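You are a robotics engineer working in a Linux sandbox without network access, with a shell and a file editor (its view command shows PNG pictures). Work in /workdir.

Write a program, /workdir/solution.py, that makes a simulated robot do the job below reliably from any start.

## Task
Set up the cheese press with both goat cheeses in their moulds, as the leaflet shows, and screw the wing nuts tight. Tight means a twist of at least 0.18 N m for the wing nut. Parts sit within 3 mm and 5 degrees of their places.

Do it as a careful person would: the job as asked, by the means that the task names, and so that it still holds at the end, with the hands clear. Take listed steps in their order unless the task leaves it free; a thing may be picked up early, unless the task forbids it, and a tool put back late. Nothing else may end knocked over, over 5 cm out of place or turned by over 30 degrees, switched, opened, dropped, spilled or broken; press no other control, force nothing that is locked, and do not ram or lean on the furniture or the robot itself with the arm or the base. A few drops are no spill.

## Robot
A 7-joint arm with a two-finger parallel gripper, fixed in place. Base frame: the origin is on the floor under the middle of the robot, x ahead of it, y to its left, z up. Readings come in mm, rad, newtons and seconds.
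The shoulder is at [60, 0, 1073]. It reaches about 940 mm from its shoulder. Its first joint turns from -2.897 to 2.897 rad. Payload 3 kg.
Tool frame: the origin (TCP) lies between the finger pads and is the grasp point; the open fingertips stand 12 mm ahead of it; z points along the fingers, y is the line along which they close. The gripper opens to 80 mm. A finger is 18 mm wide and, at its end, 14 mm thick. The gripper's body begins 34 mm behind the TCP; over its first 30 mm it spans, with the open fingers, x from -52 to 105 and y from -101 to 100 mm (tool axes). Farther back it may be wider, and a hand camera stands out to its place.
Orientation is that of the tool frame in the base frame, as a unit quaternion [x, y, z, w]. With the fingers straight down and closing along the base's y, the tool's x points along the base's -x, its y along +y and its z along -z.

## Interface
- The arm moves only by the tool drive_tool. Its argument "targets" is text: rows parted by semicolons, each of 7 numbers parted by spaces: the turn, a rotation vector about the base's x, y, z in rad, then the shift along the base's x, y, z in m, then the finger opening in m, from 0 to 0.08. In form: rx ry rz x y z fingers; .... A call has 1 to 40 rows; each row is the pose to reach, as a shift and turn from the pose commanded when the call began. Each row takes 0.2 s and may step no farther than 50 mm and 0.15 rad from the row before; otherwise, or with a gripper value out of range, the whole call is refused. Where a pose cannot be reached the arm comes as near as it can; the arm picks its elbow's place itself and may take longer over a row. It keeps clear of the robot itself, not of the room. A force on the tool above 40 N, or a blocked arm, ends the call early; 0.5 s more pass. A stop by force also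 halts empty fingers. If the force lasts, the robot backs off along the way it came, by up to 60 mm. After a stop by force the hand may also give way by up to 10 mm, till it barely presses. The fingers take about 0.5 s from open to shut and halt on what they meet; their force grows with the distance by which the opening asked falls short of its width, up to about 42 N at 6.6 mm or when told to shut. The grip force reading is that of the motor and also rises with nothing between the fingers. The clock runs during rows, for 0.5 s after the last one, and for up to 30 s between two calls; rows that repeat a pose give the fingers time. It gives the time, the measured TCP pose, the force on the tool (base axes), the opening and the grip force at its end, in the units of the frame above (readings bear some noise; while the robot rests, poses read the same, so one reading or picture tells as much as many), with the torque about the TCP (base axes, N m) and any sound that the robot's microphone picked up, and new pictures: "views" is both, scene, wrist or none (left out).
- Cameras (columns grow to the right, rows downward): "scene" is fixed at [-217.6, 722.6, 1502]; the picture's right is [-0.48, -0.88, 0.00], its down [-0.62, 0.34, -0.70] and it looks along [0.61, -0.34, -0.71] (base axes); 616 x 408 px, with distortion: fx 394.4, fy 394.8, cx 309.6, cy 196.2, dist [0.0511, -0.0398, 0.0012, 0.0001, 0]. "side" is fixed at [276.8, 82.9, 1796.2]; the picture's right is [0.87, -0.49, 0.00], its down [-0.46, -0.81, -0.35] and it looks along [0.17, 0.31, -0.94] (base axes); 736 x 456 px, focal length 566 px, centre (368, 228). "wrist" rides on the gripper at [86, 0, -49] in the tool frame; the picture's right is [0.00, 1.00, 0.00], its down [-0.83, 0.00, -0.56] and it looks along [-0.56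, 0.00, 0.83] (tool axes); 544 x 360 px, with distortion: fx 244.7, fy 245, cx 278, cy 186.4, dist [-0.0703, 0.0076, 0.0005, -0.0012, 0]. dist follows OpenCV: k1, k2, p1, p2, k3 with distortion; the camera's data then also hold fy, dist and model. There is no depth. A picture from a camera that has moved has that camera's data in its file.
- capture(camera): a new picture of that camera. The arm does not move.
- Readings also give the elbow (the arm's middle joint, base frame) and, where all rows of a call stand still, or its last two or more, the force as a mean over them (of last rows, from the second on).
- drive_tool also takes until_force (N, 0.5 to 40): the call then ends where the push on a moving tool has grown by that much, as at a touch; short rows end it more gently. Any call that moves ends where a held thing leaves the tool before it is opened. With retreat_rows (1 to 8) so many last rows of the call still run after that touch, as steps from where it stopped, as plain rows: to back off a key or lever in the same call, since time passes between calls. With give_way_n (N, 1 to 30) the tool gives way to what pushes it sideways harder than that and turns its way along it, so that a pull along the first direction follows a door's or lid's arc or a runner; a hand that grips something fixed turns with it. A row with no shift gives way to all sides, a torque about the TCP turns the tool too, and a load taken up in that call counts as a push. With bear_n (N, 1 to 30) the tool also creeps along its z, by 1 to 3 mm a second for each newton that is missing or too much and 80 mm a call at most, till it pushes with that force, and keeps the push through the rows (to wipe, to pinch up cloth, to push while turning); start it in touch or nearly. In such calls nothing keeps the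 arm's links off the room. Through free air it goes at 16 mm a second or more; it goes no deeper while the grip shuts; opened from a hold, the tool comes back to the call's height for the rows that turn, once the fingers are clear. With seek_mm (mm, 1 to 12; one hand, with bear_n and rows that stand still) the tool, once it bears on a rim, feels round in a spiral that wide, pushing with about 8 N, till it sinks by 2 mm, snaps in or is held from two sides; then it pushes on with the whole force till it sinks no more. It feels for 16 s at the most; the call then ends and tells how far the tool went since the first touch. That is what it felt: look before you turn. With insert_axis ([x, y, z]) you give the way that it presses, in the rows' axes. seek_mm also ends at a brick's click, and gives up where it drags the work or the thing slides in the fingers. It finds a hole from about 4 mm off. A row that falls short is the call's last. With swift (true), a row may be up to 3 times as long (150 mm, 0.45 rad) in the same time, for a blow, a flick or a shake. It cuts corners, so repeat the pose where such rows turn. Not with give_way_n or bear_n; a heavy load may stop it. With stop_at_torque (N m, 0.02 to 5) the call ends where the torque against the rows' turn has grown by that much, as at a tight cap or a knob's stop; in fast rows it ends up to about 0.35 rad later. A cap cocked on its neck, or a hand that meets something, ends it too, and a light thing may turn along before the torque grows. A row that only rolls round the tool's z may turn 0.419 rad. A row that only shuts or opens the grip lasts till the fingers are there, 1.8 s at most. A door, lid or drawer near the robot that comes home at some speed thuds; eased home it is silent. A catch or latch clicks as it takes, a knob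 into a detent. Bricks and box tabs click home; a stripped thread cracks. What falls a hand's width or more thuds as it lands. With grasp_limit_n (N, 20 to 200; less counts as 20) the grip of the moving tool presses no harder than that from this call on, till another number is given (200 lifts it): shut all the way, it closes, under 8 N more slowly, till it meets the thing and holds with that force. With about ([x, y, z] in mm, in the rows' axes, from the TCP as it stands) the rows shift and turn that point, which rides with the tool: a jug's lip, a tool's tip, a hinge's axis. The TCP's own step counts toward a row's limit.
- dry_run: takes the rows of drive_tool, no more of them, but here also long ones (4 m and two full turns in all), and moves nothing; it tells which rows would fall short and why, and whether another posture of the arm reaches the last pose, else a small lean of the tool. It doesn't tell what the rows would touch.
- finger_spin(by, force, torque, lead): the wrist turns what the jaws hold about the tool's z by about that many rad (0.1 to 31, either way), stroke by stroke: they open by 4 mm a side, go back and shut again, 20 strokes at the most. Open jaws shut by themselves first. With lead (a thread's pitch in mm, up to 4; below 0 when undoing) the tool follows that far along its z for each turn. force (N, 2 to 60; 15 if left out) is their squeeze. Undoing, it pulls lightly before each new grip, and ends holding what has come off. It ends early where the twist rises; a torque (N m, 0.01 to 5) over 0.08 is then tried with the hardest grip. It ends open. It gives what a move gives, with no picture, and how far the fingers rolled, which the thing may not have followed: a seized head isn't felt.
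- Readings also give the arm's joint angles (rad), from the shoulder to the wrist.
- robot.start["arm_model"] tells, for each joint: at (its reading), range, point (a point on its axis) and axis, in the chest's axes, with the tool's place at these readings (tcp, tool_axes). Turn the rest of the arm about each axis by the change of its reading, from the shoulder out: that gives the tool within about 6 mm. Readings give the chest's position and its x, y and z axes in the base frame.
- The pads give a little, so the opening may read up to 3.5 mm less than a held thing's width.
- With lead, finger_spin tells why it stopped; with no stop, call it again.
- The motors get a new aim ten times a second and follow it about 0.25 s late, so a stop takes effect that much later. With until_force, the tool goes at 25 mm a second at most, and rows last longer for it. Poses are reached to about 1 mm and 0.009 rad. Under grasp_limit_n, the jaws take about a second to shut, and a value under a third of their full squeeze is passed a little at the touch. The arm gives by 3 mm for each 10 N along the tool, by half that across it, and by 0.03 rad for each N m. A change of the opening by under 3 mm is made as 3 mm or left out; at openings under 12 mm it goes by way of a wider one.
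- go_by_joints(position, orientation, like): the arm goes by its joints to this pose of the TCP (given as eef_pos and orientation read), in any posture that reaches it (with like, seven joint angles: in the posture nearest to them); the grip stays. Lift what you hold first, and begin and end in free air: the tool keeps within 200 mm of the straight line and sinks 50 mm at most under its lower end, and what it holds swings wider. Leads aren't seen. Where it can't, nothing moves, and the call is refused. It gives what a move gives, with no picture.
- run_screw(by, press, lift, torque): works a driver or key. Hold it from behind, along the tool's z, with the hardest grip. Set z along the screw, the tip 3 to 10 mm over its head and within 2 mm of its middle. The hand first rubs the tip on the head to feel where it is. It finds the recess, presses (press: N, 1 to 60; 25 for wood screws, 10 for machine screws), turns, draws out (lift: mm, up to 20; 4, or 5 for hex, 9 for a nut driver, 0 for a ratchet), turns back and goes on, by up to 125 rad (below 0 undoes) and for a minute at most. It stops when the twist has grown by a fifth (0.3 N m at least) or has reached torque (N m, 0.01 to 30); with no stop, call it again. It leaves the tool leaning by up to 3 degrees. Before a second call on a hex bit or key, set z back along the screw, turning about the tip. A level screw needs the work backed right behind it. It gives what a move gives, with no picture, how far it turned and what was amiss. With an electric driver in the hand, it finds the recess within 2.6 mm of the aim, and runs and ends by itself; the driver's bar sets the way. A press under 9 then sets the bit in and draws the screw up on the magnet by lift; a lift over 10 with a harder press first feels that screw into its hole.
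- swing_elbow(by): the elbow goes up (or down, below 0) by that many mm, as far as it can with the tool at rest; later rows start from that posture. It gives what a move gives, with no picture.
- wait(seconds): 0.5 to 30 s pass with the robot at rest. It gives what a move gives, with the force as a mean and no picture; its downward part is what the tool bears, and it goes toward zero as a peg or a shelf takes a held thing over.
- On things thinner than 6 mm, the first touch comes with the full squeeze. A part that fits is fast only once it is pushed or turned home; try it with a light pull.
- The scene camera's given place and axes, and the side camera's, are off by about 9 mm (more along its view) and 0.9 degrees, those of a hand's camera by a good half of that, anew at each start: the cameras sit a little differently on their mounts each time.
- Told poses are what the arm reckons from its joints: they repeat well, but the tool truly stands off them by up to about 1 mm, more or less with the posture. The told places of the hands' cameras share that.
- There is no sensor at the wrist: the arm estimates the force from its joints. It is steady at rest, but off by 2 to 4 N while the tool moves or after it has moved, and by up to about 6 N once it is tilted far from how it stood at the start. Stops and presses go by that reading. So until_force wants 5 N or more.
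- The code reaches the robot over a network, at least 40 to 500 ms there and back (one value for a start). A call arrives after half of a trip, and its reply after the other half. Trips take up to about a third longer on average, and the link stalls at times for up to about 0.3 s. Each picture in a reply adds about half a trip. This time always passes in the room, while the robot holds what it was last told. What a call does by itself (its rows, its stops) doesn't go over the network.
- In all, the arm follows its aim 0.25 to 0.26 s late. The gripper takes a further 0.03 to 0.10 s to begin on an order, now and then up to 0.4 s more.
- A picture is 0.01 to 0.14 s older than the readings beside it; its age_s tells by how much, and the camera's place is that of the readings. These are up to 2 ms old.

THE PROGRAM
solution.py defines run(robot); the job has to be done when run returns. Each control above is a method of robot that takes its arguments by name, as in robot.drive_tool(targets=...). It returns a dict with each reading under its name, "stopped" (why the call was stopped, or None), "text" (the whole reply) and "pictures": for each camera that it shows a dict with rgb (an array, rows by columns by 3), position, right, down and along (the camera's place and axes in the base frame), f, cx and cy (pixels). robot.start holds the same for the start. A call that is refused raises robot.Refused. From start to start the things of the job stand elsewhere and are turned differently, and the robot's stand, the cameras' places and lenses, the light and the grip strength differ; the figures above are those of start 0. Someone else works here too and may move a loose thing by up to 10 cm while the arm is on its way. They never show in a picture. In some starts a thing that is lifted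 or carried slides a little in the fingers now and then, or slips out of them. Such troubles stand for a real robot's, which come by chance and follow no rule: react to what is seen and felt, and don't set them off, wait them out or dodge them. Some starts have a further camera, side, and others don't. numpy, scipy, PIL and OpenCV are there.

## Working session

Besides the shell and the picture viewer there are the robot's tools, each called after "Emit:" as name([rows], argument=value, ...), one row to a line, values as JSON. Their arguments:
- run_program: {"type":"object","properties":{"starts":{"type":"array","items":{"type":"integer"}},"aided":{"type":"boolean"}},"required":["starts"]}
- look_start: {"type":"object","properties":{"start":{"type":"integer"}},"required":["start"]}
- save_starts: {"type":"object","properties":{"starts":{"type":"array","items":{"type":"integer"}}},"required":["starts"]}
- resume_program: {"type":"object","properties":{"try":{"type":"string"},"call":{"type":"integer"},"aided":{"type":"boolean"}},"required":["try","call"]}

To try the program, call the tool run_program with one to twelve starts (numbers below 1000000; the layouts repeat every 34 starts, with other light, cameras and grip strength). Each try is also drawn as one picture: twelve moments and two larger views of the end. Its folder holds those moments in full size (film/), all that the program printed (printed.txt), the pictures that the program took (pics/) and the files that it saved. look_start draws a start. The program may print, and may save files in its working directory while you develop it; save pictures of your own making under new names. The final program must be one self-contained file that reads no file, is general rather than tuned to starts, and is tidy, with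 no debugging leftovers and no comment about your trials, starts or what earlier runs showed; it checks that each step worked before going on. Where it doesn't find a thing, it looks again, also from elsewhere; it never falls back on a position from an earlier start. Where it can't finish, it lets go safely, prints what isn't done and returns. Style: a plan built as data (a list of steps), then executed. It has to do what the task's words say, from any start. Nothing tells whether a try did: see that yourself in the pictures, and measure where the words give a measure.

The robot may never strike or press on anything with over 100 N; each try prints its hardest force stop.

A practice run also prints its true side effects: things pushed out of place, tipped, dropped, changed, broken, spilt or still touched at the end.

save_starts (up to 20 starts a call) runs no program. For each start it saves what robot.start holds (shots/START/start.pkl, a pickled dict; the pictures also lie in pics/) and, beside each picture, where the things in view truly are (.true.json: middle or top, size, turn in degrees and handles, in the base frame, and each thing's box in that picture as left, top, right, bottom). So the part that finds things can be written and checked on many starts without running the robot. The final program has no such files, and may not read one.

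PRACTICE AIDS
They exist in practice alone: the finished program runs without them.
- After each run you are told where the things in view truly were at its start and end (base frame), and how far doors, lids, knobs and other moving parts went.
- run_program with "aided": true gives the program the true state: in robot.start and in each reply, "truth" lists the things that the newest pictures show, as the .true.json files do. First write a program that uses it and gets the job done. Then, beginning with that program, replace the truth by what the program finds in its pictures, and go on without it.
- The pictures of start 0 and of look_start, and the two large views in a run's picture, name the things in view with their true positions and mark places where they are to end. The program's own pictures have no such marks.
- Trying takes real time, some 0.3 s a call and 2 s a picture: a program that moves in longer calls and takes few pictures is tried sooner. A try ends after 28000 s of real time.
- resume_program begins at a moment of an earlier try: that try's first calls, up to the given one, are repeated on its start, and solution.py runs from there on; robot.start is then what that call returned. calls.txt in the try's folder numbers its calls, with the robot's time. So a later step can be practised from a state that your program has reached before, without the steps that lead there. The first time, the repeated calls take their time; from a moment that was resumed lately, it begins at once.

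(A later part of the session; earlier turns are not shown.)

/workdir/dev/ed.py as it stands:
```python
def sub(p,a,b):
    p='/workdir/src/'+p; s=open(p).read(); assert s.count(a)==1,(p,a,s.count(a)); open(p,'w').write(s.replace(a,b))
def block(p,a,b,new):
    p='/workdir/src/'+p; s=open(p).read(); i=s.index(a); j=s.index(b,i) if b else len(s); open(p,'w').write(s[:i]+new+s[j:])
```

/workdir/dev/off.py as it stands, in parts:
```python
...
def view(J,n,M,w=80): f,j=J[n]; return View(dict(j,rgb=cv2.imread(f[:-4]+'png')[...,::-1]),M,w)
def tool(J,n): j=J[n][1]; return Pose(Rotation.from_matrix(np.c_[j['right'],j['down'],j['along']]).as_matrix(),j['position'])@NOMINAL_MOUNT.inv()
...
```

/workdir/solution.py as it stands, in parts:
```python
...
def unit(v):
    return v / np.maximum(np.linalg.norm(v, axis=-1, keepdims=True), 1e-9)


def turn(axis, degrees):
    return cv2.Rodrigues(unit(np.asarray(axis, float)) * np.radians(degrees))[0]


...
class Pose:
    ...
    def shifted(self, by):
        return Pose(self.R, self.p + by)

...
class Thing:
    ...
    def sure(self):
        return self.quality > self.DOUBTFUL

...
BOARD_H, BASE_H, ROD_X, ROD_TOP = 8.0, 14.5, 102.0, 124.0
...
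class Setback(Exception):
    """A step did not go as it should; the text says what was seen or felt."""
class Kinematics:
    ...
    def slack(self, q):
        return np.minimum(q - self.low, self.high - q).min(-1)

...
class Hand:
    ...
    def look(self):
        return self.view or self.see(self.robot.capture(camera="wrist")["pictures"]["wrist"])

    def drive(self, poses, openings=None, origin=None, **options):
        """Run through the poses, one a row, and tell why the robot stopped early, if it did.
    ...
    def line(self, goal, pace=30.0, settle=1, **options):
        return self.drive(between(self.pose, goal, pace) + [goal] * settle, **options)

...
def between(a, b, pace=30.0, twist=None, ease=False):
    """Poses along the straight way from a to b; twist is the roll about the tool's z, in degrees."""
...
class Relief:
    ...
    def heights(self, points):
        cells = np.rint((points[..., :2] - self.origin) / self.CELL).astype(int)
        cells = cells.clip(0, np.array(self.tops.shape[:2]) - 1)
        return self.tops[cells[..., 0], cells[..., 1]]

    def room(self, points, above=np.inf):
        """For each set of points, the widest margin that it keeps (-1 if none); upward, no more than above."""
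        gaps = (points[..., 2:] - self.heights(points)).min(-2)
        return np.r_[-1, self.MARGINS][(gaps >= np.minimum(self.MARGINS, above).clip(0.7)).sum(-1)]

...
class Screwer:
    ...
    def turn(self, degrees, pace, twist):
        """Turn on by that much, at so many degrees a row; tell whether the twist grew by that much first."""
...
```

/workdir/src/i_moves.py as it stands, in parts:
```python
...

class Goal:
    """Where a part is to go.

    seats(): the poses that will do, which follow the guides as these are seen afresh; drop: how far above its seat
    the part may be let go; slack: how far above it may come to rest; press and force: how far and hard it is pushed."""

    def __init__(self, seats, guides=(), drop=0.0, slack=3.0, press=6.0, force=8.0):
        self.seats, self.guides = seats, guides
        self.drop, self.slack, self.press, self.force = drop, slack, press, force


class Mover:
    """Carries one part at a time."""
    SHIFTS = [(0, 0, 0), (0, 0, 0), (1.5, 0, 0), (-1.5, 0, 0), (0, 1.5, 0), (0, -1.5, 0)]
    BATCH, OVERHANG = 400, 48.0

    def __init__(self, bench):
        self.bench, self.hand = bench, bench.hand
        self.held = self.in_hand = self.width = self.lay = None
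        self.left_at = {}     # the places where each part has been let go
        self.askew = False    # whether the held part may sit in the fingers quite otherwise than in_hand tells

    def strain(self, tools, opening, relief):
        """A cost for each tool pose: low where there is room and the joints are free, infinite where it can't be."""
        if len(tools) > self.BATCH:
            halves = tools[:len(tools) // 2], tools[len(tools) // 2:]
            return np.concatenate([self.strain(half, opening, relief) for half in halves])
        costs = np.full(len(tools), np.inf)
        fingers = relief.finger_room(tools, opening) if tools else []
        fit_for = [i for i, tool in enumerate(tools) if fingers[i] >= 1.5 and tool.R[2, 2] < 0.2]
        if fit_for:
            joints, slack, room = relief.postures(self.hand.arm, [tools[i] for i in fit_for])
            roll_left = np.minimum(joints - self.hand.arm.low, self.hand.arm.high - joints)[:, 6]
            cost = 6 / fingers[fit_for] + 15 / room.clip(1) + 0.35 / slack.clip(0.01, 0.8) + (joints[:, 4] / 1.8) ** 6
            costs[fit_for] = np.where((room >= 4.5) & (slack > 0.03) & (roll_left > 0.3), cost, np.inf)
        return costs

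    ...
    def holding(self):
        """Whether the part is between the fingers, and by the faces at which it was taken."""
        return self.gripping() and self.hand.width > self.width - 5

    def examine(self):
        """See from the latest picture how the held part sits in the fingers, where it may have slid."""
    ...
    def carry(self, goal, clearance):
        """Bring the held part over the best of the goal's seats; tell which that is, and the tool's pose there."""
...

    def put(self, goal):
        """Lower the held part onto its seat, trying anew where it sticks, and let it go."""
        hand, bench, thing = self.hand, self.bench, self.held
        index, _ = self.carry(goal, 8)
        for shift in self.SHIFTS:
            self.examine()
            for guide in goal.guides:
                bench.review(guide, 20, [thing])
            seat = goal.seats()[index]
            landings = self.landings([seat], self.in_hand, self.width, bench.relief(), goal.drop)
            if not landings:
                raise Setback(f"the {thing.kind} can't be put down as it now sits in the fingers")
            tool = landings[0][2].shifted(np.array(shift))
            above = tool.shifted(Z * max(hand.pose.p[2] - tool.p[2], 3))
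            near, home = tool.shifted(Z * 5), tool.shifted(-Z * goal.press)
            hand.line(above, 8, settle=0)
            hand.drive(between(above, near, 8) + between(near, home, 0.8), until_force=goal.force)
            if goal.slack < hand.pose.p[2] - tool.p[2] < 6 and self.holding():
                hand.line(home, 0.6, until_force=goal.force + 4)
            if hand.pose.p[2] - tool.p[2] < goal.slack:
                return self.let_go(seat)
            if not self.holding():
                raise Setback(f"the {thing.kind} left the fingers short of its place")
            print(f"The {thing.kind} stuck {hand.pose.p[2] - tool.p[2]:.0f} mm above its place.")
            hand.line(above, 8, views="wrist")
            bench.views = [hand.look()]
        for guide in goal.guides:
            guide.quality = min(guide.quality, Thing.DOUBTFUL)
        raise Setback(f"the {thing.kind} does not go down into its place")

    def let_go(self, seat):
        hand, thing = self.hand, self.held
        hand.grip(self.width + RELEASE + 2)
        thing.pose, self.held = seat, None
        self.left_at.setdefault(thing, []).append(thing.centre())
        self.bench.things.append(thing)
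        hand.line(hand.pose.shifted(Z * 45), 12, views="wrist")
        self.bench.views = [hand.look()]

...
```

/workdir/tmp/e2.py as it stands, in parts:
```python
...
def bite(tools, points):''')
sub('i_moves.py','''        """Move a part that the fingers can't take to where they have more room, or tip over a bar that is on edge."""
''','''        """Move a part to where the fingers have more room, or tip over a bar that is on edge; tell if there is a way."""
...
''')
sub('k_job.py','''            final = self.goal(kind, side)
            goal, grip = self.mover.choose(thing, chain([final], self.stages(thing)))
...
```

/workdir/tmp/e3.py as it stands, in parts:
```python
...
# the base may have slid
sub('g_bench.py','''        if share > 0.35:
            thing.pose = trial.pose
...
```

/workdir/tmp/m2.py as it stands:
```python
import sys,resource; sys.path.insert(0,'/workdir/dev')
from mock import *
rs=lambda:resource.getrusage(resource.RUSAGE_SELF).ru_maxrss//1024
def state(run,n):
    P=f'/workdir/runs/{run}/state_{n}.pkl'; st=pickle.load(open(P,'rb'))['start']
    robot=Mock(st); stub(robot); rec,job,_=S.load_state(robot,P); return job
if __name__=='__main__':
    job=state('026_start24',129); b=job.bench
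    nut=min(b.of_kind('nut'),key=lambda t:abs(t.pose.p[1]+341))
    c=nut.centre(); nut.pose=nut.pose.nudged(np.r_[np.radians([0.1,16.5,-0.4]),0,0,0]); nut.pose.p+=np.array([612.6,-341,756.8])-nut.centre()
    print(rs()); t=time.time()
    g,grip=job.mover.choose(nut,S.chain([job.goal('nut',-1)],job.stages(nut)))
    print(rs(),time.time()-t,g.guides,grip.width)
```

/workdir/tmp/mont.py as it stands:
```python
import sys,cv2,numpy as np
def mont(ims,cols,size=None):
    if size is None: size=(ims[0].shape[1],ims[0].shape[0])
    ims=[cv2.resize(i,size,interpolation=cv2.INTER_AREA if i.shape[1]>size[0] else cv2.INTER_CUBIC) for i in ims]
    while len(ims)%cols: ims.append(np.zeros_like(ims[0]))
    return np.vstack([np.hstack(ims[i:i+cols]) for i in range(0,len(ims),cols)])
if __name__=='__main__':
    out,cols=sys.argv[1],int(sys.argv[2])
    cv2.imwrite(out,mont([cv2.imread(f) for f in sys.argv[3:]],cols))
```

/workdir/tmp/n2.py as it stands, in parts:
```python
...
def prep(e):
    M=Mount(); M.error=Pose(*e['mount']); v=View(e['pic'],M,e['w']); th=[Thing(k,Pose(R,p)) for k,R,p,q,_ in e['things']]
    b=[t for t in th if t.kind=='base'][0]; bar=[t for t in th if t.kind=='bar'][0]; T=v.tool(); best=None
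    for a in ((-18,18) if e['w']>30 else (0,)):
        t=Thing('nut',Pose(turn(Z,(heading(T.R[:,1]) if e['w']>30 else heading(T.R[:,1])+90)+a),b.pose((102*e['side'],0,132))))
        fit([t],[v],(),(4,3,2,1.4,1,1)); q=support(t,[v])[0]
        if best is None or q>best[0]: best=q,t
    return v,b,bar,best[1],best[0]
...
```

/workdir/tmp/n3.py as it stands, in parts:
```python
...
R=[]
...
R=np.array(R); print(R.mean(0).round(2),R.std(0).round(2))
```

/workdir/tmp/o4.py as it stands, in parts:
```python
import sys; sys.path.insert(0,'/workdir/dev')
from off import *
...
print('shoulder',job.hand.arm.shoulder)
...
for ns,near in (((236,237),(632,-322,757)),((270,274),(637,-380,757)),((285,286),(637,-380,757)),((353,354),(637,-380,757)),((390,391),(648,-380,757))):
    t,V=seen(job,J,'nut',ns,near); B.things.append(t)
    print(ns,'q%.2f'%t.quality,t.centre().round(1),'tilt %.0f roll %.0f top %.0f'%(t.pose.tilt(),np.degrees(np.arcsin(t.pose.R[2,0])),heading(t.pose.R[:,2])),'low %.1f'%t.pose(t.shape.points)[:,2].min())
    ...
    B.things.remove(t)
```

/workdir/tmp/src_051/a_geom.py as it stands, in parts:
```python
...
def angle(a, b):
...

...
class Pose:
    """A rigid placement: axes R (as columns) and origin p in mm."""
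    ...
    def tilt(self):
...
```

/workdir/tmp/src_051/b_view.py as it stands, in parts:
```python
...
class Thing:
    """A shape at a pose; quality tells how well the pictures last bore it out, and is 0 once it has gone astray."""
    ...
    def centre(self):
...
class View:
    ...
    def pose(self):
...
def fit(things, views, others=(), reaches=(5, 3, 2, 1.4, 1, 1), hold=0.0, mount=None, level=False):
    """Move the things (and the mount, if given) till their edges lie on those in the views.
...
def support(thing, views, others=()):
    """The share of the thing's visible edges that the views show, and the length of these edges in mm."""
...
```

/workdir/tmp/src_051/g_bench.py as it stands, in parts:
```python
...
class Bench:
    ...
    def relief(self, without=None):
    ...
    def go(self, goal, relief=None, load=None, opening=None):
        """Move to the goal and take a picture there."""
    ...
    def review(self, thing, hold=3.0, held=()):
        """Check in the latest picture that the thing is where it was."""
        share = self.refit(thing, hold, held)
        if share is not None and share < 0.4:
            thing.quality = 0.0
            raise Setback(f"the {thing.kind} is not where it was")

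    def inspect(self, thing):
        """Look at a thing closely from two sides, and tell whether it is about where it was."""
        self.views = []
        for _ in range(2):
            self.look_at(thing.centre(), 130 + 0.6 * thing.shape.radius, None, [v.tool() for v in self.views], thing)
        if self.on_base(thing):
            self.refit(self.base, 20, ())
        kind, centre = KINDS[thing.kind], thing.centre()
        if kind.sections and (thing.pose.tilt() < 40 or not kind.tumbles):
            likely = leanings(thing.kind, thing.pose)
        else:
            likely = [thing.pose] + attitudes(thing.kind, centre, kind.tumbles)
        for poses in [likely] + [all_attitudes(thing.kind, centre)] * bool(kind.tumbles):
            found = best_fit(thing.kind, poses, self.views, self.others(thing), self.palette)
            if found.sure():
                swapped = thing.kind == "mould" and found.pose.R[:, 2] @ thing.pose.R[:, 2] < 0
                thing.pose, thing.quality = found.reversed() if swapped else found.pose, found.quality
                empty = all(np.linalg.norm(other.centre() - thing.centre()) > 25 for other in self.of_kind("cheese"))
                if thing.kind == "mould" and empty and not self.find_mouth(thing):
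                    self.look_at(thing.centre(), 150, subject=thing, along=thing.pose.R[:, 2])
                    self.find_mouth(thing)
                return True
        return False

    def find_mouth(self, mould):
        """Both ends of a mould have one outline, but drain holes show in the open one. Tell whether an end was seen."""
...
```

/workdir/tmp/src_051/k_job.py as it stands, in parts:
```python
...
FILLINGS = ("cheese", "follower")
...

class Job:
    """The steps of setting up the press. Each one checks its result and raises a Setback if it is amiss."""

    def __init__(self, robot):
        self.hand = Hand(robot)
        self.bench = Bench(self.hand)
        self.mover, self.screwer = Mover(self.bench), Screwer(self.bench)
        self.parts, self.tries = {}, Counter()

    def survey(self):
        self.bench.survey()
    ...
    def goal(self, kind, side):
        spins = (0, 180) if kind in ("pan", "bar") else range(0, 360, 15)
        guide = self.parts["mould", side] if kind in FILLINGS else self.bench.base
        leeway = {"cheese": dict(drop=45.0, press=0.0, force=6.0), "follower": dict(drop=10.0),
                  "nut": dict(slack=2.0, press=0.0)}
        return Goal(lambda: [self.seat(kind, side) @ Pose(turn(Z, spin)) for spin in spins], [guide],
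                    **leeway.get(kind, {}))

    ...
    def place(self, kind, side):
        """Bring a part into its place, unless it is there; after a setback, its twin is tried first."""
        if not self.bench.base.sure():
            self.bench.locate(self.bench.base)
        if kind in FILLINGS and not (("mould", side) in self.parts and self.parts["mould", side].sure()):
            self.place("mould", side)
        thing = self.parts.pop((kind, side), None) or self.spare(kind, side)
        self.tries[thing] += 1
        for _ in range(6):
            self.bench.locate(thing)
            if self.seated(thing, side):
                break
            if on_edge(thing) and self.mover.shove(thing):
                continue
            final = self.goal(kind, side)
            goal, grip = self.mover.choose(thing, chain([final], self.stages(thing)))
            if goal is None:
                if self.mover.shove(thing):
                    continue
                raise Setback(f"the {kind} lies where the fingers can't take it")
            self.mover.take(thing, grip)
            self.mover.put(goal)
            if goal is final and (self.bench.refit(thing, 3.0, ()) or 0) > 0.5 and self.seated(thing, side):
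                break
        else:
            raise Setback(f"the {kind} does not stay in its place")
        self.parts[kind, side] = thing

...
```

```bash
cd /workdir; sed -n 160,175p runs/051_start191/calls.txt | cut -c1-260; cat dev/rest.py dev/trace.py | head -120; cat tmp/m5.py
```

```text
160 469.2 s drive_tool
161 471.0 s drive_tool
162 472.7 s drive_tool
163 481.4 s drive_tool
164 482.8 s swing_elbow
165 482.9 s capture
166 484.0 s drive_tool
167 485.9 s drive_tool
168 488.1 s drive_tool
169 489.6 s drive_tool
170 491.2 s drive_tool
171 497.1 s drive_tool
172 501.4 s drive_tool
173 514.4 s drive_tool
174 517.9 s drive_tool
175 523.5 s drive_tool


# ---- dev only: go on from a saved state (tmp/resume.json: start -> [run, call, number of steps])
import json as _js
def run(robot):
    start=_os.getcwd().split('start')[-1].split('_')[0]; opts=_js.load(open('/workdir/tmp/resume.json'))[start]
    import re as _re
    def when(o):
        L=open(f'/workdir/runs/{o[0]}_start{start}/log.txt').read(); return abs(float(_re.search(r'#%d .*? t(\d+) '%o[1],L)[1])-robot.start['time_s'])
    d,n,count=min(opts,key=when) if isinstance(opts[0],list) else opts
    rec,job,S=load_state(robot,f'/workdir/runs/{d}_start{start}/state_{n}.pkl')
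    first=[s[0] for s in PLAN].index(S['step'])
    try:
        for what,action,*a in PLAN[first:first+count]:
            for _ in range(4):
                log('STEP',what,'call',rec.n)
                if not job.mover.held: save_state(rec,job,str(rec.n),step=what)
                if guarded(rec,what,action,job,*a): break
                guarded(rec,'free the hand',job.mover.recover)
            else: break
    except Exception:
        import traceback; print(traceback.format_exc()[-900:])
    log('END',[(t['name'][-4:],t['centre'],t['tilt']) for t in rec.truth]); rec.save()


# ---- dev only: record every call, log, checkpoints
import pickle as _pk, time as _tm, sys as _sys, os as _os
_LOG=open('log.txt','w'); _T0=_tm.time()
def log(*a):
    print('%4.0f'%(_tm.time()-_T0),*a,file=_LOG,flush=True)
def f1(v): return '['+' '.join('%.1f'%x for x in np.ravel(v))+']'
def fp(a,b):
    s=a.step_to(b); return 'd'+f1(s[3:])+' r'+f1(np.degrees(s[:3]))
class Rec:
    def __init__(s,robot,n=0):
        s.robot,s.start,s.Refused,s.n,s.truth=robot,robot.start,robot.Refused,n,[]; s.tape=open('tape.pkl' if type(robot).__name__!='Mock' else _os.devnull,'wb'); _pk.dump(('start',{},robot.start),s.tape)
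    def __getattr__(s,name):
        def call(**k):
            s.n+=1
            r=getattr(s.robot,name)(**k); _pk.dump((name,k,r),s.tape)
            if r.get('truth'): s.truth=r['truth']
            o={a:b for a,b in k.items() if a!='targets'}
            rows=k['targets'].count(';')+1 if 'targets' in k else ''
            if 'eef_pos' in r: log(f'#{s.n}',name[:5],rows,o or '','t%.0f'%r['time_s'],f1(r['eef_pos']),'F'+f1(r['wrist_force']),'M%.2f'%r['moment'][2],'w%.1f g%.1f'%(r['grip_width'],r['gripper_force']),'q3 %.2f q7 %.2f'%(r['joint angles'][2],r['joint angles'][6]),r['stopped'] or '',*[f'{a}={r[a]}' for a in r if 'sound' in a])
            return r
        return call
_NAMES={'cheese press base':'base','whey pan':'pan','cheese mould':'mould','fresh goat cheese':'cheese','wooden follower':'follower','pressure bar':'bar','wing nut':'nut'}
def versus(rec,t):
    c=[x for x in rec.truth if _NAMES.get(x['name'])==t.kind]
    if not c: return ''
    x=min(c,key=lambda x:np.linalg.norm(x['centre']-t.centre()))
    return 'err'+f1(t.centre()-x['centre'])+' tilt %.1f/%d'%(t.pose.tilt(),x['tilt'])
def save_state(rec,job,name,**extra):
    bench=job.bench; h=bench.hand
    _pk.dump(dict(n=rec.n,start={k:v for k,v in rec.start.items() if k!='pictures'},things=[(t.kind,t.pose.R,t.pose.p,t.quality,False) for t in bench.things],parts={k:bench.things.index(t) for k,t in job.parts.items() if t in bench.things},mount=(h.mount.error.R,h.mount.error.p),bias=(h.bias.R,h.bias.p),opening=h.opening,green=bench.palette.green,tints=bench.palette.tints,table_z=bench.table_z,**extra),open(f'state_{name}.pkl','wb'))

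def load_state(robot,path):
    S=_pk.load(open(path,'rb')); rec=Rec(robot,S['n']); rec.start=S['start']; job=Job(rec); hand=job.hand; hand.mount.error=Pose(*S['mount']); hand.bias=Pose(*S['bias']); hand.opening=S['opening']; hand.read(robot.start)
    bench=job.bench; bench.palette.green,bench.palette.tints,bench.table_z=S['green'],S['tints'],S['table_z']
    for k,R,p,q,fx in S['things']:
        t=Thing(k,Pose(R,p)); t.quality=q; bench.things.append(t)
    bench.base=bench.of_kind('base')[0]
    job.parts={k:bench.things[i] for k,i in S.get('parts',{}).items()}
    if 'parts' not in S:
        for t,x in zip(bench.things,S['things']):
            if x[4]: job.parts[t.kind,0 if t.kind in('pan','bar') else int(np.sign(bench.base.pose.inv()(t.pose.p)[0]))]=t
    return rec,job,S
def _wrap(cls,name,before=None,after=None):
    f=getattr(cls,name)
    def g(self,*a,**k):
        x=before(self,*a,**k) if before else None
        r=f(self,*a,**k)
        if after: after(self,x,r,*a,**k)
        return r
    setattr(cls,name,g)
def _att(t): return 'tilt %.0f roll %.0f'%(t.pose.tilt(),np.degrees(np.arcsin(t.pose.R[2,0])))
_wrap(Bench,'inspect',lambda s,t:t.pose,lambda s,p0,r,t:log('INSPECT',t.kind,r,'q%.2f'%t.quality,f1(t.centre()),fp(p0,t.pose),_att(t),versus(s.hand.robot,t)))
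_wrap(Bench,'refit',lambda s,t,*a:t.pose,lambda s,p0,r,t,*a:log('REFIT',t.kind,r and 'q%.2f'%r,fp(p0,t.pose),versus(s.hand.robot,t)))
_wrap(Bench,'refind',None,lambda s,x,r,t:log('REFOUND',t.kind,'q%.2f'%t.quality,f1(t.centre()),_att(t)))
_wrap(Bench,'survey',None,lambda s,x,r:log('SURVEY','mount',fp(Pose(),s.hand.mount.error),'base',f1(s.base.pose.p),' '.join('%s:%.2f'%(t.kind[:4],t.quality) for t in s.things)))
_wrap(Mover,'choose',None,lambda s,x,r,t,goals:log('NOCHOICE',t.kind) if r[0] is None else log('CHOOSE',t.kind,'final' if r[0].guides else 'rest','w%.0f o%.0f c%.1f %s lean %.0f'%(r[1].width,r[1].opening,r[1].cost,'makeshift'*bool(r[1].makeshift),angle((t.pose@r[1].pose).R[:,2],-Z))))
_wrap(Mover,'examine',lambda s:s.in_hand,lambda s,h0,r:log('EXAM','q%.2f'%s.held.quality,fp(h0,s.in_hand)))
_wrap(Mover,'let_go',lambda s,seat:log('LETGO gap %.1f'%((s.hand.pose@s.in_hand).p[2]-seat.p[2]),'lean %.0f'%angle(s.hand.pose.R[:,2],-Z)))
_wrap(Job,'gap',None,lambda s,x,r,side:log('GAP',side,'%.2f'%r))
_wrap(Setback,'__init__',lambda s,*a:log('SETBACK',*a))
_wrap(Job,'seated',None,lambda s,x,r,t,side:log('SEATED',t.kind,side,r,'q%.2f'%t.quality,f1(s.seat(t.kind,side).inv()(t.centre())-t.shape.centre),'tilt %.1f'%t.pose.tilt()) if np.linalg.norm(s.seat(t.kind,side).p-t.pose.p)<25 else None)
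_wrap(Screwer,'tighten',lambda s:s.hand.robot.n,lambda s,n,r:log('TIGHT %.2f'%r,'calls',s.hand.robot.n-n))

_wrap(Bench,'go',None,lambda s,x,r,goal,*a,**k:log('SHORT',fp(s.hand.pose,goal)) if np.linalg.norm(s.hand.pose.p-goal.p)>2.5 or np.linalg.norm(s.hand.pose.step_to(goal)[:3])>0.025 else None)
# coverage of dropped bars / pans / moulds anywhere on their way
import sys; sys.path.insert(0,'/workdir/tmp')
from m2 import *
np.set_printoptions(precision=0,suppress=True,linewidth=200)
import glob,re
def settle(t,R,xy,rel,free=True):
    best=None
    for pitch in (range(-36,37,2) if free else [0]):
        for roll in ((-10,-5,0,5,10) if free else [0]):
            R2=turn(Z,S.heading(R[:,0]))@turn(Y,pitch)@turn(X,roll)@turn(Z,-S.heading(R[:,0]))@R
            p=Pose(R2,np.r_[xy,740]-R2@t.shape.centre); p.p[2]+=rel.shortfall(p(t.shape.points),0); h=p(t.shape.centre)[2]
            if best is None or h<best[0]-0.05: best=h,p
    return best[1]
def solve(job,t,side):
    b,m=job.bench,job.mover; out=[]; rel=b.relief(t)
    def shove():
        c,tool,sh,drag=min(m.shoves(t,b.relief(),rel),key=lambda w:w[0],default=[np.inf]*4)
        if c==np.inf: return False
        if S.on_edge(t): out.append('tip'); t.pose=settle(t,turn(Z,S.heading(t.pose.R[:,0])),(t.centre()+S.unit(sh)*22)[:2],rel)
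        else: out.append('drag' if drag else 'push'); t.pose=t.pose.shifted(sh*0.85); t.pose.p[2]+=rel.shortfall(t.pose(t.shape.points),0)
        return True
    for _ in range(7):
        if S.on_edge(t) and shove(): continue
        g,grip=m.choose(t,S.chain([job.goal(t.kind,side)],job.stages(t)))
        if g and g.guides: return out+['final']
        if g:
            seats=g.seats(); t.pose=seats[m.landings(seats,grip.pose.inv(),grip.width,rel,g.drop)[0][1]]; out.append('rest')
        elif not shove(): return out+['STUCK']
    return out+['LOOP']
if __name__=='__main__':
  if sys.argv[1]=='186':
    job=state('048_start186',147); t=job.bench.of_kind('bar')[0]; t0=time.time(); print(solve(job,t,0),time.time()-t0); sys.exit()
  rng=np.random.default_rng(int(sys.argv[1])); kind=sys.argv[2]
  for trial in range(int(sys.argv[3])):
    d=rng.choice(sorted(glob.glob('/workdir/runs/04[25]_start*'))).split('/')[-1]
    what={'bar':'lay the bar','pan':'set the pan','mould':'stand the right mould','nut':'set a wing nut on the left','follower':'put a follower on the right','cheese':'put a cheese into the right'}[kind]
    n=int(re.search('STEP '+what+r'.* call (\d+)',open(f'/workdir/runs/{d}/log.txt').read())[1])
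    job=state(d,n); b=job.bench
    t=[x for x in b.of_kind(kind) if x not in job.parts.values()][0]; rel=b.relief(t); start=t.pose
    for _ in range(200):
        f=rng.uniform(0,1)**1.5; xy=(t.centre()*(1-f)+b.base.pose.p*f)[:2]+rng.normal(0,22,2)
        yaw=S.heading(start.R[:,0])+rng.normal(0,30) if kind in('bar','pan') else rng.uniform(0,360)
        R=turn(Z,yaw)@{'bar':[np.eye(3),turn(X,90)],'pan':[np.eye(3)]*2,'mould':[np.eye(3),turn(X,90)],'cheese':[np.eye(3),turn(X,90)],'follower':[np.eye(3),turn(X,112)],'nut':[turn(X,90)@turn(Z,17.8),turn(X,123)]}[kind][rng.choice(2)]
        p=settle(t,R,xy,rel,kind in('bar','pan'))
        if p(t.shape.points)[:,2].min()<757 and p(t.shape.centre)[2]<790: break
    t.pose=p; t0=time.time(); uv=b.base.pose.inv()(t.centre())
    print(d[4:],kind,uv,'yaw%.0f tilt%.0f'%(S.heading(b.base.pose.R.T@p.R[:,0]),p.tilt()),*solve(job,t,1 if kind not in('bar','pan') else 0),'%.0fs'%(time.time()-t0),flush=True)
```

```bash
cd /workdir; cat tmp/n2.py; echo ------; cat tmp/n3.py; cat dev/lib.py | head -20; cat tmp/o6.py | tail -12
```

```text
import sys; sys.path.insert(0,'/workdir/dev')
from off import *
D=pickle.load(open('/workdir/tmp/hover.pkl','rb'))
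def prep(e):
    M=Mount(); M.error=Pose(*e['mount']); v=View(e['pic'],M,e['w']); th=[Thing(k,Pose(R,p)) for k,R,p,q,_ in e['things']]
    b=[t for t in th if t.kind=='base'][0]; bar=[t for t in th if t.kind=='bar'][0]; T=v.tool(); best=None
    for a in ((-18,18) if e['w']>30 else (0,)):
        t=Thing('nut',Pose(turn(Z,(heading(T.R[:,1]) if e['w']>30 else heading(T.R[:,1])+90)+a),b.pose((102*e['side'],0,132))))
        fit([t],[v],(),(4,3,2,1.4,1,1)); q=support(t,[v])[0]
        if best is None or q>best[0]: best=q,t
    return v,b,bar,best[1],best[0]
if __name__=='__main__':
    ims=[]
    for e in D[::5]:
        v,b,bar,t,q=prep(e); im=draw([t,b,bar],v,s=4,others=[t,b,bar]); c=(v.project(b.pose((102*e['side'],0,120)))+.5)*4
        im=cv2.getRectSubPix(im,(260,260),tuple(map(float,c))); cv2.putText(im,'%s %d L%.0f'%(e['d'][9:],e['drives'],angle(v.tool().R[:,2],-Z)),(3,15),0,.55,(255,255,0),2); ims.append(im)
    ims=ims[:18]; cv2.imwrite('/workdir/tmp/h.png',np.vstack([np.hstack(ims[i:i+6]) for i in (0,6,12)]))
------
import sys; sys.path.insert(0,'/workdir/tmp')
from n2 import *
R=[]
for e in D:
    if not e['truth'] or not e['later']: continue
    v,b,bar,t,q=prep(e); T=v.tool()
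    if angle(T.R[:,2],-Z)<60 or q<.6: continue
    rod=b.pose((102*e['side'],0,124)); tr=min((np.array(x['centre']) for x in e['truth']),key=lambda c:np.linalg.norm(c-rod))
    la=np.array([c for c in e['later'] if np.linalg.norm(np.array(c)-rod)<20])
    if not len(la): continue
    trod=la.mean(0); A=np.c_[unit(T.R[:,2]*(1,1,0)),np.cross(Z,unit(T.R[:,2]*(1,1,0))),Z]
    en=(t.centre()-tr)@A; er=(rod-trod)@A; R.append(np.r_[en,er[:2],(en-er)[:2],e['drives']])
    print(e['d'][9:],e['side'],'nut err',en.round(1),'rod err',er[:2].round(1),'rel',(en-er)[:2].round(1),e['drives'],'g%.0f'%e['g'],'fwd.u %.1f'%(A[:,0]@b.pose.R[:,0]*e['side']))
R=np.array(R); print(R.mean(0).round(2),R.std(0).round(2))
import sys,pickle,glob,time; sys.path[:0]=['/workdir/dev','/workdir/tmp']
exec(compile(''.join(open(f).read() for f in sorted(glob.glob('/workdir/src/[a-y]_*.py'))),'all','exec'))
from mont import mont
np.set_printoptions(precision=3,suppress=True,linewidth=200)
def draw(things,view,s=4,crop=None,others=(),r=1):
    im=cv2.resize(view.rgb[...,::-1].astype(np.uint8),None,fx=s,fy=s,interpolation=cv2.INTER_CUBIC); al=[]
    for t in things:
        c=Contour(t,view,others); al.append(c.uv)
        for u in (c.uv+.5)*s-.5: cv2.circle(im,(int(round(u[0])),int(round(u[1]))),r,(0,0,255),-1)
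    if crop:
        al=np.vstack(al)
        if len(al)==0: return im[:100,:100]*0
        c=(al.min(0)+al.max(0))/2*s; h=int((al.max(0)-al.min(0)).max()*s/2+crop*s)
        im=cv2.getRectSubPix(im,(2*h,2*h),tuple(map(float,c)))
    return im
def dataset(f,GT={}):
    if not GT: GT.update(pickle.load(open('/workdir/tmp/gt.pkl','rb')))
    D=pickle.load(open(f,'rb')); M=Mount(); M.error=Pose().nudged(GT[f][0])
    return [View(p,M,80) for n,p,t in D],[Thing(k,Pose(R,p)) for k,R,p,q,t in GT[f][1]],M
FILES=sorted(glob.glob('/workdir/runs/00[56]_start*/data.pkl'))
            P=job.hand.pose.shifted(Z*13*k)
            for _ in range(2): e,st=job.hand.arm.toward(q,P.R,P.p,1,1e-4); q=q+st
            if k%2: print('  up',13*k,e.round(3),q.round(2),job.hand.arm.slack(q).round(2))
        print(job.hand.arm.low,job.hand.arm.high,load.shape,rel.room(np.concatenate([finger_points([job.hand.pose.shifted(Z*100)],0),placed(load,[job.hand.pose.shifted(Z*100)])],1)))
    if '197' in d:
        for n in (43,70):
            v=view(J,n,job.hand.mount,2); t.pose=job.seat('pan',0).shifted(Z*22); fit([t],[v],(),(5,4,3,2,1.4,1,1),2); print(n,support(t,[v])); ih=v.tool().inv()@t.pose; print(ih.inv().p.round(1)); why(job,t,ih,1.5,goal)
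job,J=ojob('051_start189',561,363,-41,done=('pan',)); B,m=job.bench,job.mover
t=min(B.of_kind('mould'),key=lambda t:abs(B.base.pose.inv()(t.pose.p)[0])); H=tool(J,43); T=Pose(H.R,(*H.p[:2],748+44)); ih=T.inv()@t.pose
at(job,T.shifted(Z*20)); job.hand.opening=0; B.things.remove(t); rel=B.relief(); load=ih(t.shape.points)
for _,i,tl in m.landings(job.goal('mould',-1).seats(),ih,55,rel,0)[:3]:
    hover=tl.shifted(Z*(max(rel.shortfall(tl(load),4),0)+8)); w=route(job.hand,hover,rel,load); print([(k+1,*B.base.pose.inv()(p.p).round().astype(int).tolist(),round(heading(p.R[:,0]))) for k,p in enumerate(w)][::2])
```

```bash
cd /workdir; cat > tmp/n4.py <<'E'
import sys; sys.path.insert(0,'/workdir/tmp')
from n2 import *
out=[]
for e in D:
    v,b,bar,t,q=prep(e); th=[Thing(k,Pose(R,p)) for k,R,p,q_,_ in e['things'] if k not in('bar','base')]+[b,t]
    s0,L=support(bar,[v],th); p0=bar.pose
    fit([bar],[v],th,(3,2,1.4,1,1),20); s1=support(bar,[v],th)[0]
    out.append((s1,s0,L,angle(v.tool().R[:,2],-Z),np.linalg.norm(bar.centre()-p0(bar.shape.centre)),bar.pose.tilt()))
out=np.array(out); print(out[np.argsort(out[:,0])][:12].round(2)); print(np.percentile(out,[5,50,95],axis=0).round(2))
E
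python3 tmp/n4.py; python3 tmp/o6.py 2>&1 | tail -22 | cut -c1-200; python3 tmp/o4.py | cut -c1-200
```

```text
[[  0.51   0.42 463.3   88.93   0.35   0.38]
 [  0.62   0.61 395.27  88.58   0.25   0.38]
 [  0.64   0.42 390.75  89.56   0.76   0.94]
 [  0.71   0.65 520.81  94.41   0.38   0.57]
 [  0.71   0.59 501.09  89.57   0.76   1.25]
 [  0.72   0.24 551.14  95.51   1.64   0.42]
 [  0.72   0.71 508.93  88.     0.38   1.04]
 [  0.73   0.55 477.29  94.35   0.67   0.58]
 [  0.73   0.6  546.76  90.16   0.94   0.68]
 [  0.74   0.61 392.92  92.02   0.46   0.16]
 [  0.74   0.68 409.66  14.95   0.52   0.19]
 [  0.74   0.62 469.32  89.48   0.5    0.95]]
[[  0.71   0.36 348.94   5.71   0.26   0.13]
 [  0.81   0.68 477.73  89.86   0.58   0.48]
 [  0.88   0.8  577.59  95.35   1.22   1.48]]
 grip [-236.6  -95.3   20.2] lean 12 yaw -99 [ 0.9 38.  19.4] 14
   seat fingers [18.] short -6.5 slack 0.78 room [18.] q7 0.97 q5 0.40 uv [ 0.9 38.  34.4] yaw 94
   seat fingers [18.] short -6.5 slack 0.51 room [18.] q7 -1.17 q5 -0.73 uv [ -0.9 -38.   34.4] yaw -86
   seat fingers [18.] short -7.7 slack 0.73 room [18.] q7 1.34 q5 0.00 uv [-0.2 38.  34.4] yaw 94
   seat fingers [18.] short -7.7 slack 0.48 room [18.] q7 -1.84 q5 0.00 uv [  0.2 -38.   34.4] yaw -86
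  route 0 37 [ 0.2   0.31  0.    2.68 -1.1   0.03 -0.15] [[-0.16  0.45  0.    2.31  0.    0.39  1.34]]
  route 1 21 [ 0.2   0.31  0.    2.68 -1.1   0.03 -0.15] [[-0.2   0.32  0.    2.57  0.    0.24 -1.84]]
  up 13 [0.005] [[ 0.12  0.26  0.09  2.71 -0.99  0.06 -0.26]] [0.32]
  up 39 [0.005] [[-0.02  0.15  0.27  2.78 -0.73  0.12 -0.48]] [0.26]
  up 65 [0.005] [[-0.13  0.04  0.45  2.82 -0.39  0.17 -0.74]] [0.21]
  up 91 [0.007] [[-0.11 -0.08  0.51  2.84 -0.08  0.24 -0.97]] [0.19]
  up 117 [0.005] [[-0.05 -0.18  0.48  2.84  0.07  0.34 -1.08]] [0.2]
  up 143 [0.003] [[-0.01 -0.27  0.45  2.83  0.13  0.43 -1.13]] [0.21]
  up 169 [0.002] [[ 0.01 -0.35  0.43  2.81  0.16  0.53 -1.15]] [0.22]
[-2.862 -1.728 -2.862  0.5   -2.862 -0.576 -3.648] [2.862 1.728 2.862 3.037 2.862 3.124 2.077] (1216, 3) [18.]
051_start197 pan [571.1 201.  755.4] tilt 0.5 q0.70 -3.64774 2.07694
 final False
Traceback (most recent call last):
  File "/workdir/tmp/o6.py", line 11, in <module>
    at(job,tool(J,ns[1])); goal=job.goal('pan',0); g,grip=m.choose(t,chain([goal],job.stages(t))); print(' final',g is goal); T=t.pose@grip.pose
                                                                                                                                       ^^^^^^^^^
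AttributeError: 'NoneType' object has no attribute 'pose'
base 0.80 [533.6 -83.  802. ] -88 0
leaflet 0.85 [837.9 -94.5 873. ] -89 0
mould 0.83 [532.4 -41.  786. ] -88 0
mould 0.81 [ 534.9 -124.9  786. ] -88 0
cheese 0.92 [532.4 -41.  780. ] -88 0
cheese 0.77 [ 534.9 -124.9  780. ] -88 0
pan 0.71 [533.6 -83.  764. ] -88 0
follower 0.83 [532.4 -41.  817. ] -88 0
follower 0.81 [ 534.9 -124.9  817. ] -88 0
bar 0.69 [533.6 -82.9 844. ] -88 0
nut 0.68 [ 705.6 -430.3  749.2] 0 100
nut 0.67 [ 705.7 -335.4  748.2] -51 89
mould board 0.72 [591.7 203.5 748. ] -90 0
curd board 0.81 [ 581.4 -336.   744. ] -90 0
shoulder [  60.    -0.1 1073.1]
(236, 237) q0.70 [ 632.6 -321.2  756.7] tilt 90 roll -19 top -118 low 747.3
  proper 36 takeable 36 [(0, [15, 14]), (0, [14, 13]), (0, [12, 11]), (0, [9, 10]), (0, [9, 10]), (0, [9, 9]), (0, [15, 14]), (0, [14, 13]), (0, [12, 11]), (0, [9, 10]), (0, [9, 10]), (0, [9, 9])]
(270, 274) q0.77 [ 633.8 -379.3  754.5] tilt 91 roll -16 top -126 low 745.0
  proper 0 takeable 0 []
(285, 286) q0.78 [ 633.3 -380.9  754.7] tilt 90 roll -17 top -126 low 745.2
  proper 0 takeable 0 []
(353, 354) q0.81 [ 632.4 -384.2  756.9] tilt 89 roll -17 top -99 low 747.3
  proper 84 takeable 84 [(0, [15, 13]), (5, [12, 9]), (0, [15, 13]), (5, [11, 9]), (0, [13, 11]), (5, [17, 16]), (5, [10, 9]), (0, [10, 10]), (5, [16, 15]), (5, [10, 9]), (0, [10, 10]), (5, [12, 13])]
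(390, 391) q0.64 [ 647.6 -383.9  755.9] tilt 90 roll -18 top -77 low 746.5
  proper 0 takeable 0 []
```

```bash
cd /workdir; cp -r src tmp/src_054; python3 - <<'E'
import sys; sys.path.insert(0,'dev')
from ed import sub, block
# a nut rests on the ground
sub('g_bench.py','''            raise Setback(f"the {thing.kind} is not where it was")

''','''            raise Setback(f"the {thing.kind} is not where it was")
        self.settle(thing)

    def settle(self, thing):
        """Pictures tell a small nut's distance poorly, so move it along their line of sight onto level ground."""
        if thing.kind == "nut":
            points = thing.pose(thing.shape.skin)
            ground = self.relief(thing).heights(points)[:, 0]
            gap = points[:, 2].min() - ground.max()
            sight = sum(unit(view.pose().p - thing.centre()) for view in self.views[-3:])
            if np.ptp(ground) < 1 and ground.max() < self.table_z + BASE_H + 1 and 0.4 < abs(gap) < 4.5:
                thing.pose = thing.pose.shifted(sight / sight[2] * (np.sign(gap) * 0.4 - gap))

''')
sub('g_bench.py','''                    self.find_mouth(thing)
                return True
''','''                    self.find_mouth(thing)
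                self.settle(thing)
                return True
''')
# goals
block('i_moves.py','class Goal:','class Mover:','''class Goal:
    """Where a part is to go.

    seats(): the poses that will do, which follow the guides as these are seen afresh; drop: how far above its seat
    the part may be let go; slack: how far above it may come to rest; press, force and pace: how far, how hard and
    how fast it is pushed; short: how much nearer than it is the camera sees it in a level hand."""

    def __init__(self, seats, guides=(), drop=0.0, slack=3.0, press=6.0, force=8.0, pace=0.8, short=0.0):
        self.seats, self.guides, self.drop, self.slack = seats, guides, drop, slack
        self.press, self.force, self.pace, self.short = press, force, pace, short


''')
sub('i_moves.py','''    SHIFTS = [(0, 0, 0), (0, 0, 0), (1.5, 0, 0), (-1.5, 0, 0), (0, 1.5, 0), (0, -1.5, 0)]
''','''    SHIFTS = [(0, 0), (0, 0), (-1.5, 0), (1.5, 0), (0, 1.5), (0, -1.5)]   # ahead of the hand, and along its jaws
''')
sub('i_moves.py','''        self.left_at = {}     # the places where each part has been let go
        self.askew = False    # whether the held part may sit in the fingers quite otherwise than in_hand tells
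''','''        self.left_at = {}           # the places where each part has been let go
        self.misses = Counter()     # how often each kind of part has missed its seat since one last went in
        self.askew = False          # whether the held part may sit in the fingers quite otherwise than in_hand tells
''')
sub('i_moves.py','''        """A cost for each tool pose: low where there is room and the joints are free, infinite where it can't be."""
''','''        """A cost for each tool pose: low where there is room and the joints are free, infinite where it can't be.

        Before a part is taken, some more room is asked for, as it may come to sit in the fingers a little otherwise."""
        least_fingers, least_room, least_slack, least_roll = (0, 3, 0.015, 0.15) if self.held else (1.5, 4.5, 0.03, 0.3)
''')
sub('i_moves.py','if fingers[i] >= 1.5 and tool','if fingers[i] >= least_fingers and tool')
sub('i_moves.py','''            cost = 6 / fingers[fit_for] + 15 / room.clip(1) + 0.35 / slack.clip(0.01, 0.8) + (joints[:, 4] / 1.8) ** 6
            costs[fit_for] = np.where((room >= 4.5) & (slack > 0.03) & (roll_left > 0.3), cost, np.inf)
''','''            cost = 6 / fingers[fit_for].clip(0.2) + 15 / room.clip(1) + 0.35 / slack.clip(0.01, 0.8)
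            free = (room >= least_room) & (slack > least_slack) & (roll_left > least_roll)
            costs[fit_for] = np.where(free, cost + (joints[:, 4] / 1.8) ** 6, np.inf)
''')
block('i_moves.py','    def put(self, goal):','    def let_go(self, seat):','''    def aim(self, goal, tool):
        """The tool's pose for letting go, a little aside once the part has missed its seat more than once."""
        ahead = unit(np.cross(tool.R[:, 1], Z))
        ahead *= np.copysign(1, ahead @ tool.R[:, 2])
        forward, aside = self.SHIFTS[self.misses[self.held.kind] % len(self.SHIFTS)] if goal.guides else (0, 0)
        return tool.shifted(ahead * (forward - goal.short * ahead @ tool.R[:, 2]) + np.cross(Z, ahead) * aside)

    def put(self, goal):
        """Lower the held part onto its seat, trying anew where it sticks, and let it go."""
        hand, bench, thing = self.hand, self.bench, self.held
        index, _ = self.carry(goal, 8)
        for _ in self.SHIFTS:
            self.examine()
            for guide in goal.guides:
                bench.review(guide, 20, [thing])
            seat = goal.seats()[index]
            landings = self.landings([seat], self.in_hand, self.width, bench.relief(), goal.drop)
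            if not landings:
                raise Setback(f"the {thing.kind} can't be put down as it now sits in the fingers")
            tool = self.aim(goal, landings[0][2])
            above = tool.shifted(Z * max(hand.pose.p[2] - tool.p[2], 7))
            near, home = tool.shifted(Z * 7), tool.shifted(-Z * goal.press)
            hand.line(above, 8, settle=0)
            hand.drive(between(above, near, 8) + between(near, home, goal.pace), until_force=goal.force)
            if goal.slack < hand.pose.p[2] - tool.p[2] < goal.slack + 3 and self.holding():
                hand.line(home, 0.6 * goal.pace, until_force=goal.force + 4)
            if hand.pose.p[2] - tool.p[2] < goal.slack and (self.holding() or not goal.short):
                self.misses[thing.kind] *= not goal.guides
                return self.let_go(seat)
            self.misses[thing.kind] += 1 if self.holding() else 2
            if not self.holding():
                raise Setback(f"the {thing.kind} left the fingers short of its place")
            print(f"The {thing.kind} stuck {hand.pose.p[2] - tool.p[2]:.0f} mm above its place.")
            hand.line(above, 8, views="wrist")
            bench.views = [hand.look()]
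        for guide in goal.guides:
            guide.quality = min(guide.quality, Thing.DOUBTFUL)
        raise Setback(f"the {thing.kind} does not go down into its place")

''')
sub('i_moves.py',' and (self.holding() or not goal.short):',':')
sub('i_moves.py','''                self.misses[thing.kind] *= not goal.guides
''','''                if goal.guides:
                    self.misses[thing.kind] = 0
''')
sub('i_moves.py','''            if goal.slack < hand.pose.p[2] - tool.p[2] < goal.slack + 3 and''','''            if goal.slack < hand.pose.p[2] - tool.p[2] < min(1.8 * goal.slack, 6) and''')
sub('k_job.py','''        guide = self.parts["mould", side] if kind in FILLINGS else self.bench.base
''','''        guides = [self.bench.base] * (kind not in FILLINGS) + [self.parts[below] for below in bearers(kind, side)]
''')
sub('k_job.py','''"nut": dict(slack=2.0, press=0.0)}
        return Goal(lambda: [self.seat(kind, side) @ Pose(turn(Z, spin)) for spin in spins], [guide],
''','''"nut": dict(slack=2.0, press=0.0, pace=0.45, short=0.7)}
        return Goal(lambda: [self.seat(kind, side) @ Pose(turn(Z, spin)) for spin in spins], guides,
''')
sub('k_job.py','''        if kind in FILLINGS and not (("mould", side) in self.parts and self.parts["mould", side].sure()):
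            self.place("mould", side)
''','''        for below in bearers(kind, side):
            if not (below in self.parts and self.parts[below].sure()):
                self.place(*below)
''')
sub('k_job.py','''

class Job:''','''

def bearers(kind, side):
    """The parts that are watched while this one goes in, since they have to be in their places for it."""
    return [("mould", side)] if kind in FILLINGS else [("bar", 0)] if kind == "nut" else []


class Job:''')
E
./build.sh; awk 'length>120' solution.py; sed -i "s/B.things.append(t)$/B.things.append(t); B.views=V; p0=t.centre(); B.settle(t); print('settle',(t.centre()-p0).round(1))/" tmp/o4.py; python3 tmp/o4.py | tail -15 | cut -c1-150; python3 tmp/n3.py | tail -45; grep -h "LETGO" runs/04[258]_*/log.txt | wc -l
```

```text
settle [-0.1  0.   0.3]
(236, 237) q0.70 [ 632.5 -321.1  757. ] tilt 90 roll -19 top -118 low 747.5
  proper 36 takeable 36 [(0, [15, 14]), (0, [14, 13]), (0, [12, 11]), (0, [9, 10]), (0, [9, 10]), (0, [9, 9]), (0, [15, 14]), (0, [14, 13]), (0, [12, 
settle [-1.1 -0.1  2.5]
(270, 274) q0.77 [ 632.8 -379.4  757. ] tilt 91 roll -16 top -126 low 747.6
  proper 96 takeable 96 [(0, [16, 12]), (5, [11, 9]), (0, [14, 12]), (5, [17, 14]), (5, [11, 9]), (0, [12, 10]), (5, [16, 13]), (5, [10, 9]), (0, [10,
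settle [-0.9 -0.3  2.4]
(285, 286) q0.78 [ 632.4 -381.2  757. ] tilt 90 roll -17 top -126 low 747.6
  proper 90 takeable 90 [(0, [16, 13]), (5, [12, 9]), (0, [16, 11]), (5, [17, 17]), (5, [11, 9]), (0, [12, 10]), (5, [15, 14]), (5, [10, 9]), (0, [11,
settle [-0.   0.1  0.3]
(353, 354) q0.81 [ 632.4 -384.1  757.2] tilt 89 roll -17 top -99 low 747.6
  proper 90 takeable 90 [(0, [15, 13]), (5, [12, 9]), (0, [15, 13]), (5, [18, 17]), (5, [11, 9]), (0, [13, 11]), (5, [17, 16]), (5, [10, 9]), (0, [10,
settle [-0.5  0.   1.1]
(390, 391) q0.64 [ 647.2 -383.8  757. ] tilt 90 roll -18 top -77 low 747.6
  proper 54 takeable 54 [(0, [15, 13]), (5, [11, 9]), (0, [14, 12]), (0, [12, 10]), (0, [10, 10]), (5, [14, 13]), (0, [9, 10]), (0, [9, 10]), (5, [11,
68 -1 nut err [-1.7  0.1  0.1] rod err [ 0.3 -0.1] rel [-1.9  0.2] 1 g25 fwd.u -1.0
68 1 nut err [-1.   0.2  0.6] rod err [-0.4 -0. ] rel [-0.6  0.2] 1 g25 fwd.u -1.0
69 -1 nut err [ 0.2 -0.9  0.1] rod err [0.  0.6] rel [ 0.2 -1.4] 1 g40 fwd.u -0.9
69 1 nut err [-0.2 -1.   0.6] rod err [-0.3 -0.7] rel [ 0.1 -0.3] 1 g40 fwd.u -1.0
70 -1 nut err [-1.5 -0.3 -0. ] rod err [-4.1 -0.9] rel [2.6 0.6] 1 g42 fwd.u -1.0
70 1 nut err [-0.6  0.7 -0.3] rod err [ 1.7 -0.3] rel [-2.3  1.1] 1 g41 fwd.u -1.0
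71 -1 nut err [-1.7  0.   0.4] rod err [-0.6 -0.8] rel [-1.1  0.8] 1 g31 fwd.u -1.0
71 1 nut err [-0.4  0.2 -0.4] rod err [0.7 0.5] rel [-1.2 -0.3] 1 g31 fwd.u -1.0
73 -1 nut err [-1.2  0.8  0.8] rod err [0.3 0.5] rel [-1.5  0.4] 1 g23 fwd.u -1.0
73 1 nut err [-0.9  0.8  0.7] rod err [-0.3 -0.9] rel [-0.6  1.7] 2 g23 fwd.u -1.0
80 -1 nut err [-0.9 -1.  -0.3] rod err [ 0.9 -0.4] rel [-1.7 -0.6] 1 g31 fwd.u -0.9
80 1 nut err [-1.3  0.4 -0.9] rod err [-1.1  0.5] rel [-0.3 -0.1] 1 g31 fwd.u -1.0
81 -1 nut err [-1.1 -0.5  1.3] rod err [ 0.1 -0.4] rel [-1.2 -0.1] 1 g36 fwd.u -1.0
82 -1 nut err [-1.3 -0.7  0.8] rod err [-0.7 -0.3] rel [-0.7 -0.4] 1 g41 fwd.u -1.0
82 1 nut err [ 0.2 -0.2  0.4] rod err [ 1.1 -0.1] rel [-0.9 -0.1] 1 g38 fwd.u -1.0
83 1 nut err [-1.   0.7  0.8] rod err [-0.1  0. ] rel [-0.9  0.7] 1 g24 fwd.u -1.0
88 -1 nut err [-0.6 -1.2  1.2] rod err [ 0.  -0.1] rel [-0.7 -1.1] 1 g38 fwd.u -1.0
97 -1 nut err [-0.7 -1.   0.6] rod err [ 0.9 -0.5] rel [-1.6 -0.5] 1 g31 fwd.u -1.0
97 1 nut err [-1.6  0.1  0.2] rod err [-0.7  0. ] rel [-0.9  0. ] 1 g31 fwd.u -1.0
113 -1 nut err [-0.8  0.5 -1.3] rod err [0.8 0.4] rel [-1.6  0.1] 1 g37 fwd.u 0.3
113 1 nut err [-1.2  1.7  0.7] rod err [-0.1  0.4] rel [-1.1  1.3] 1 g38 fwd.u -1.0
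118 -1 nut err [-0.3 -0.1  0.3] rod err [0.4 0.3] rel [-0.7 -0.4] 1 g42 fwd.u -1.0
118 1 nut err [-1.5  0.4  0.4] rod err [-0.4 -1.2] rel [-1.1  1.6] 1 g43 fwd.u -1.0
119 -1 nut err [-0.3 -0.5  0.3] rod err [ 0.1 -0.5] rel [-0.5 -0.1] 1 g31 fwd.u -1.0
120 -1 nut err [-1.7 -0.   1.3] rod err [-0.8  0.4] rel [-0.9 -0.4] 1 g32 fwd.u -1.0
120 1 nut err [-0.9 -0.2 -0.5] rod err [ 0.1 -1.3] rel [-1.   1.2] 1 g32 fwd.u -0.9
123 -1 nut err [-1.3  0.8  0.3] rod err [0.3 0.8] rel [-1.5  0. ] 1 g34 fwd.u -1.0
123 1 nut err [-0.7 -0.5 -0.9] rod err [ 0.2 -0.4] rel [-0.9 -0.1] 1 g35 fwd.u -1.0
124 -1 nut err [-1.9 -0.3  0.5] rod err [-1.7 -1.4] rel [-0.2  1.1] 1 g33 fwd.u -1.0
124 1 nut err [ 0.1  0.6 -0.4] rod err [0.8 0.3] rel [-0.7  0.2] 1 g34 fwd.u -1.0
127 -1 nut err [-0.9 -0.3  0.6] rod err [-0.2  0.1] rel [-0.7 -0.4] 1 g30 fwd.u -1.0
127 1 nut err [-0.3 -1.   1.6] rod err [-0.1 -1.2] rel [-0.2  0.1] 1 g28 fwd.u -1.0
128 -1 nut err [-0.6 -0.8  1.2] rod err [0.6 0.2] rel [-1.2 -0.9] 1 g25 fwd.u -1.0
128 1 nut err [-0.2  0.4  0.4] rod err [-0.3 -0.1] rel [0.  0.5] 1 g25 fwd.u -1.0
129 -1 nut err [-2.   0.   0.9] rod err [-0.8 -0.1] rel [-1.3  0.2] 1 g21 fwd.u -1.0
129 1 nut err [ 0.5 -0.6 -0.1] rod err [0.1 0.1] rel [ 0.4 -0.7] 1 g22 fwd.u -1.0
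133 -1 nut err [-0.4 -1.2  1.1] rod err [ 0.4 -0.1] rel [-0.8 -1.1] 1 g32 fwd.u -1.0
133 1 nut err [-0.8  0.6  0.2] rod err [-1.1  0. ] rel [0.3 0.6] 1 g32 fwd.u -1.0
135 -1 nut err [-1.6 -0.5  1.3] rod err [-0.5  0.5] rel [-1.1 -1. ] 1 g33 fwd.u -1.0
135 1 nut err [-0.3 -0.1  1.5] rod err [0.6 0.2] rel [-0.9 -0.3] 1 g33 fwd.u -1.0
[-0.86 -0.1   0.4  -0.09 -0.15 -0.77  0.06  1.02] [0.61 0.66 0.68 0.92 0.55 0.8  0.73 0.16]
314
```

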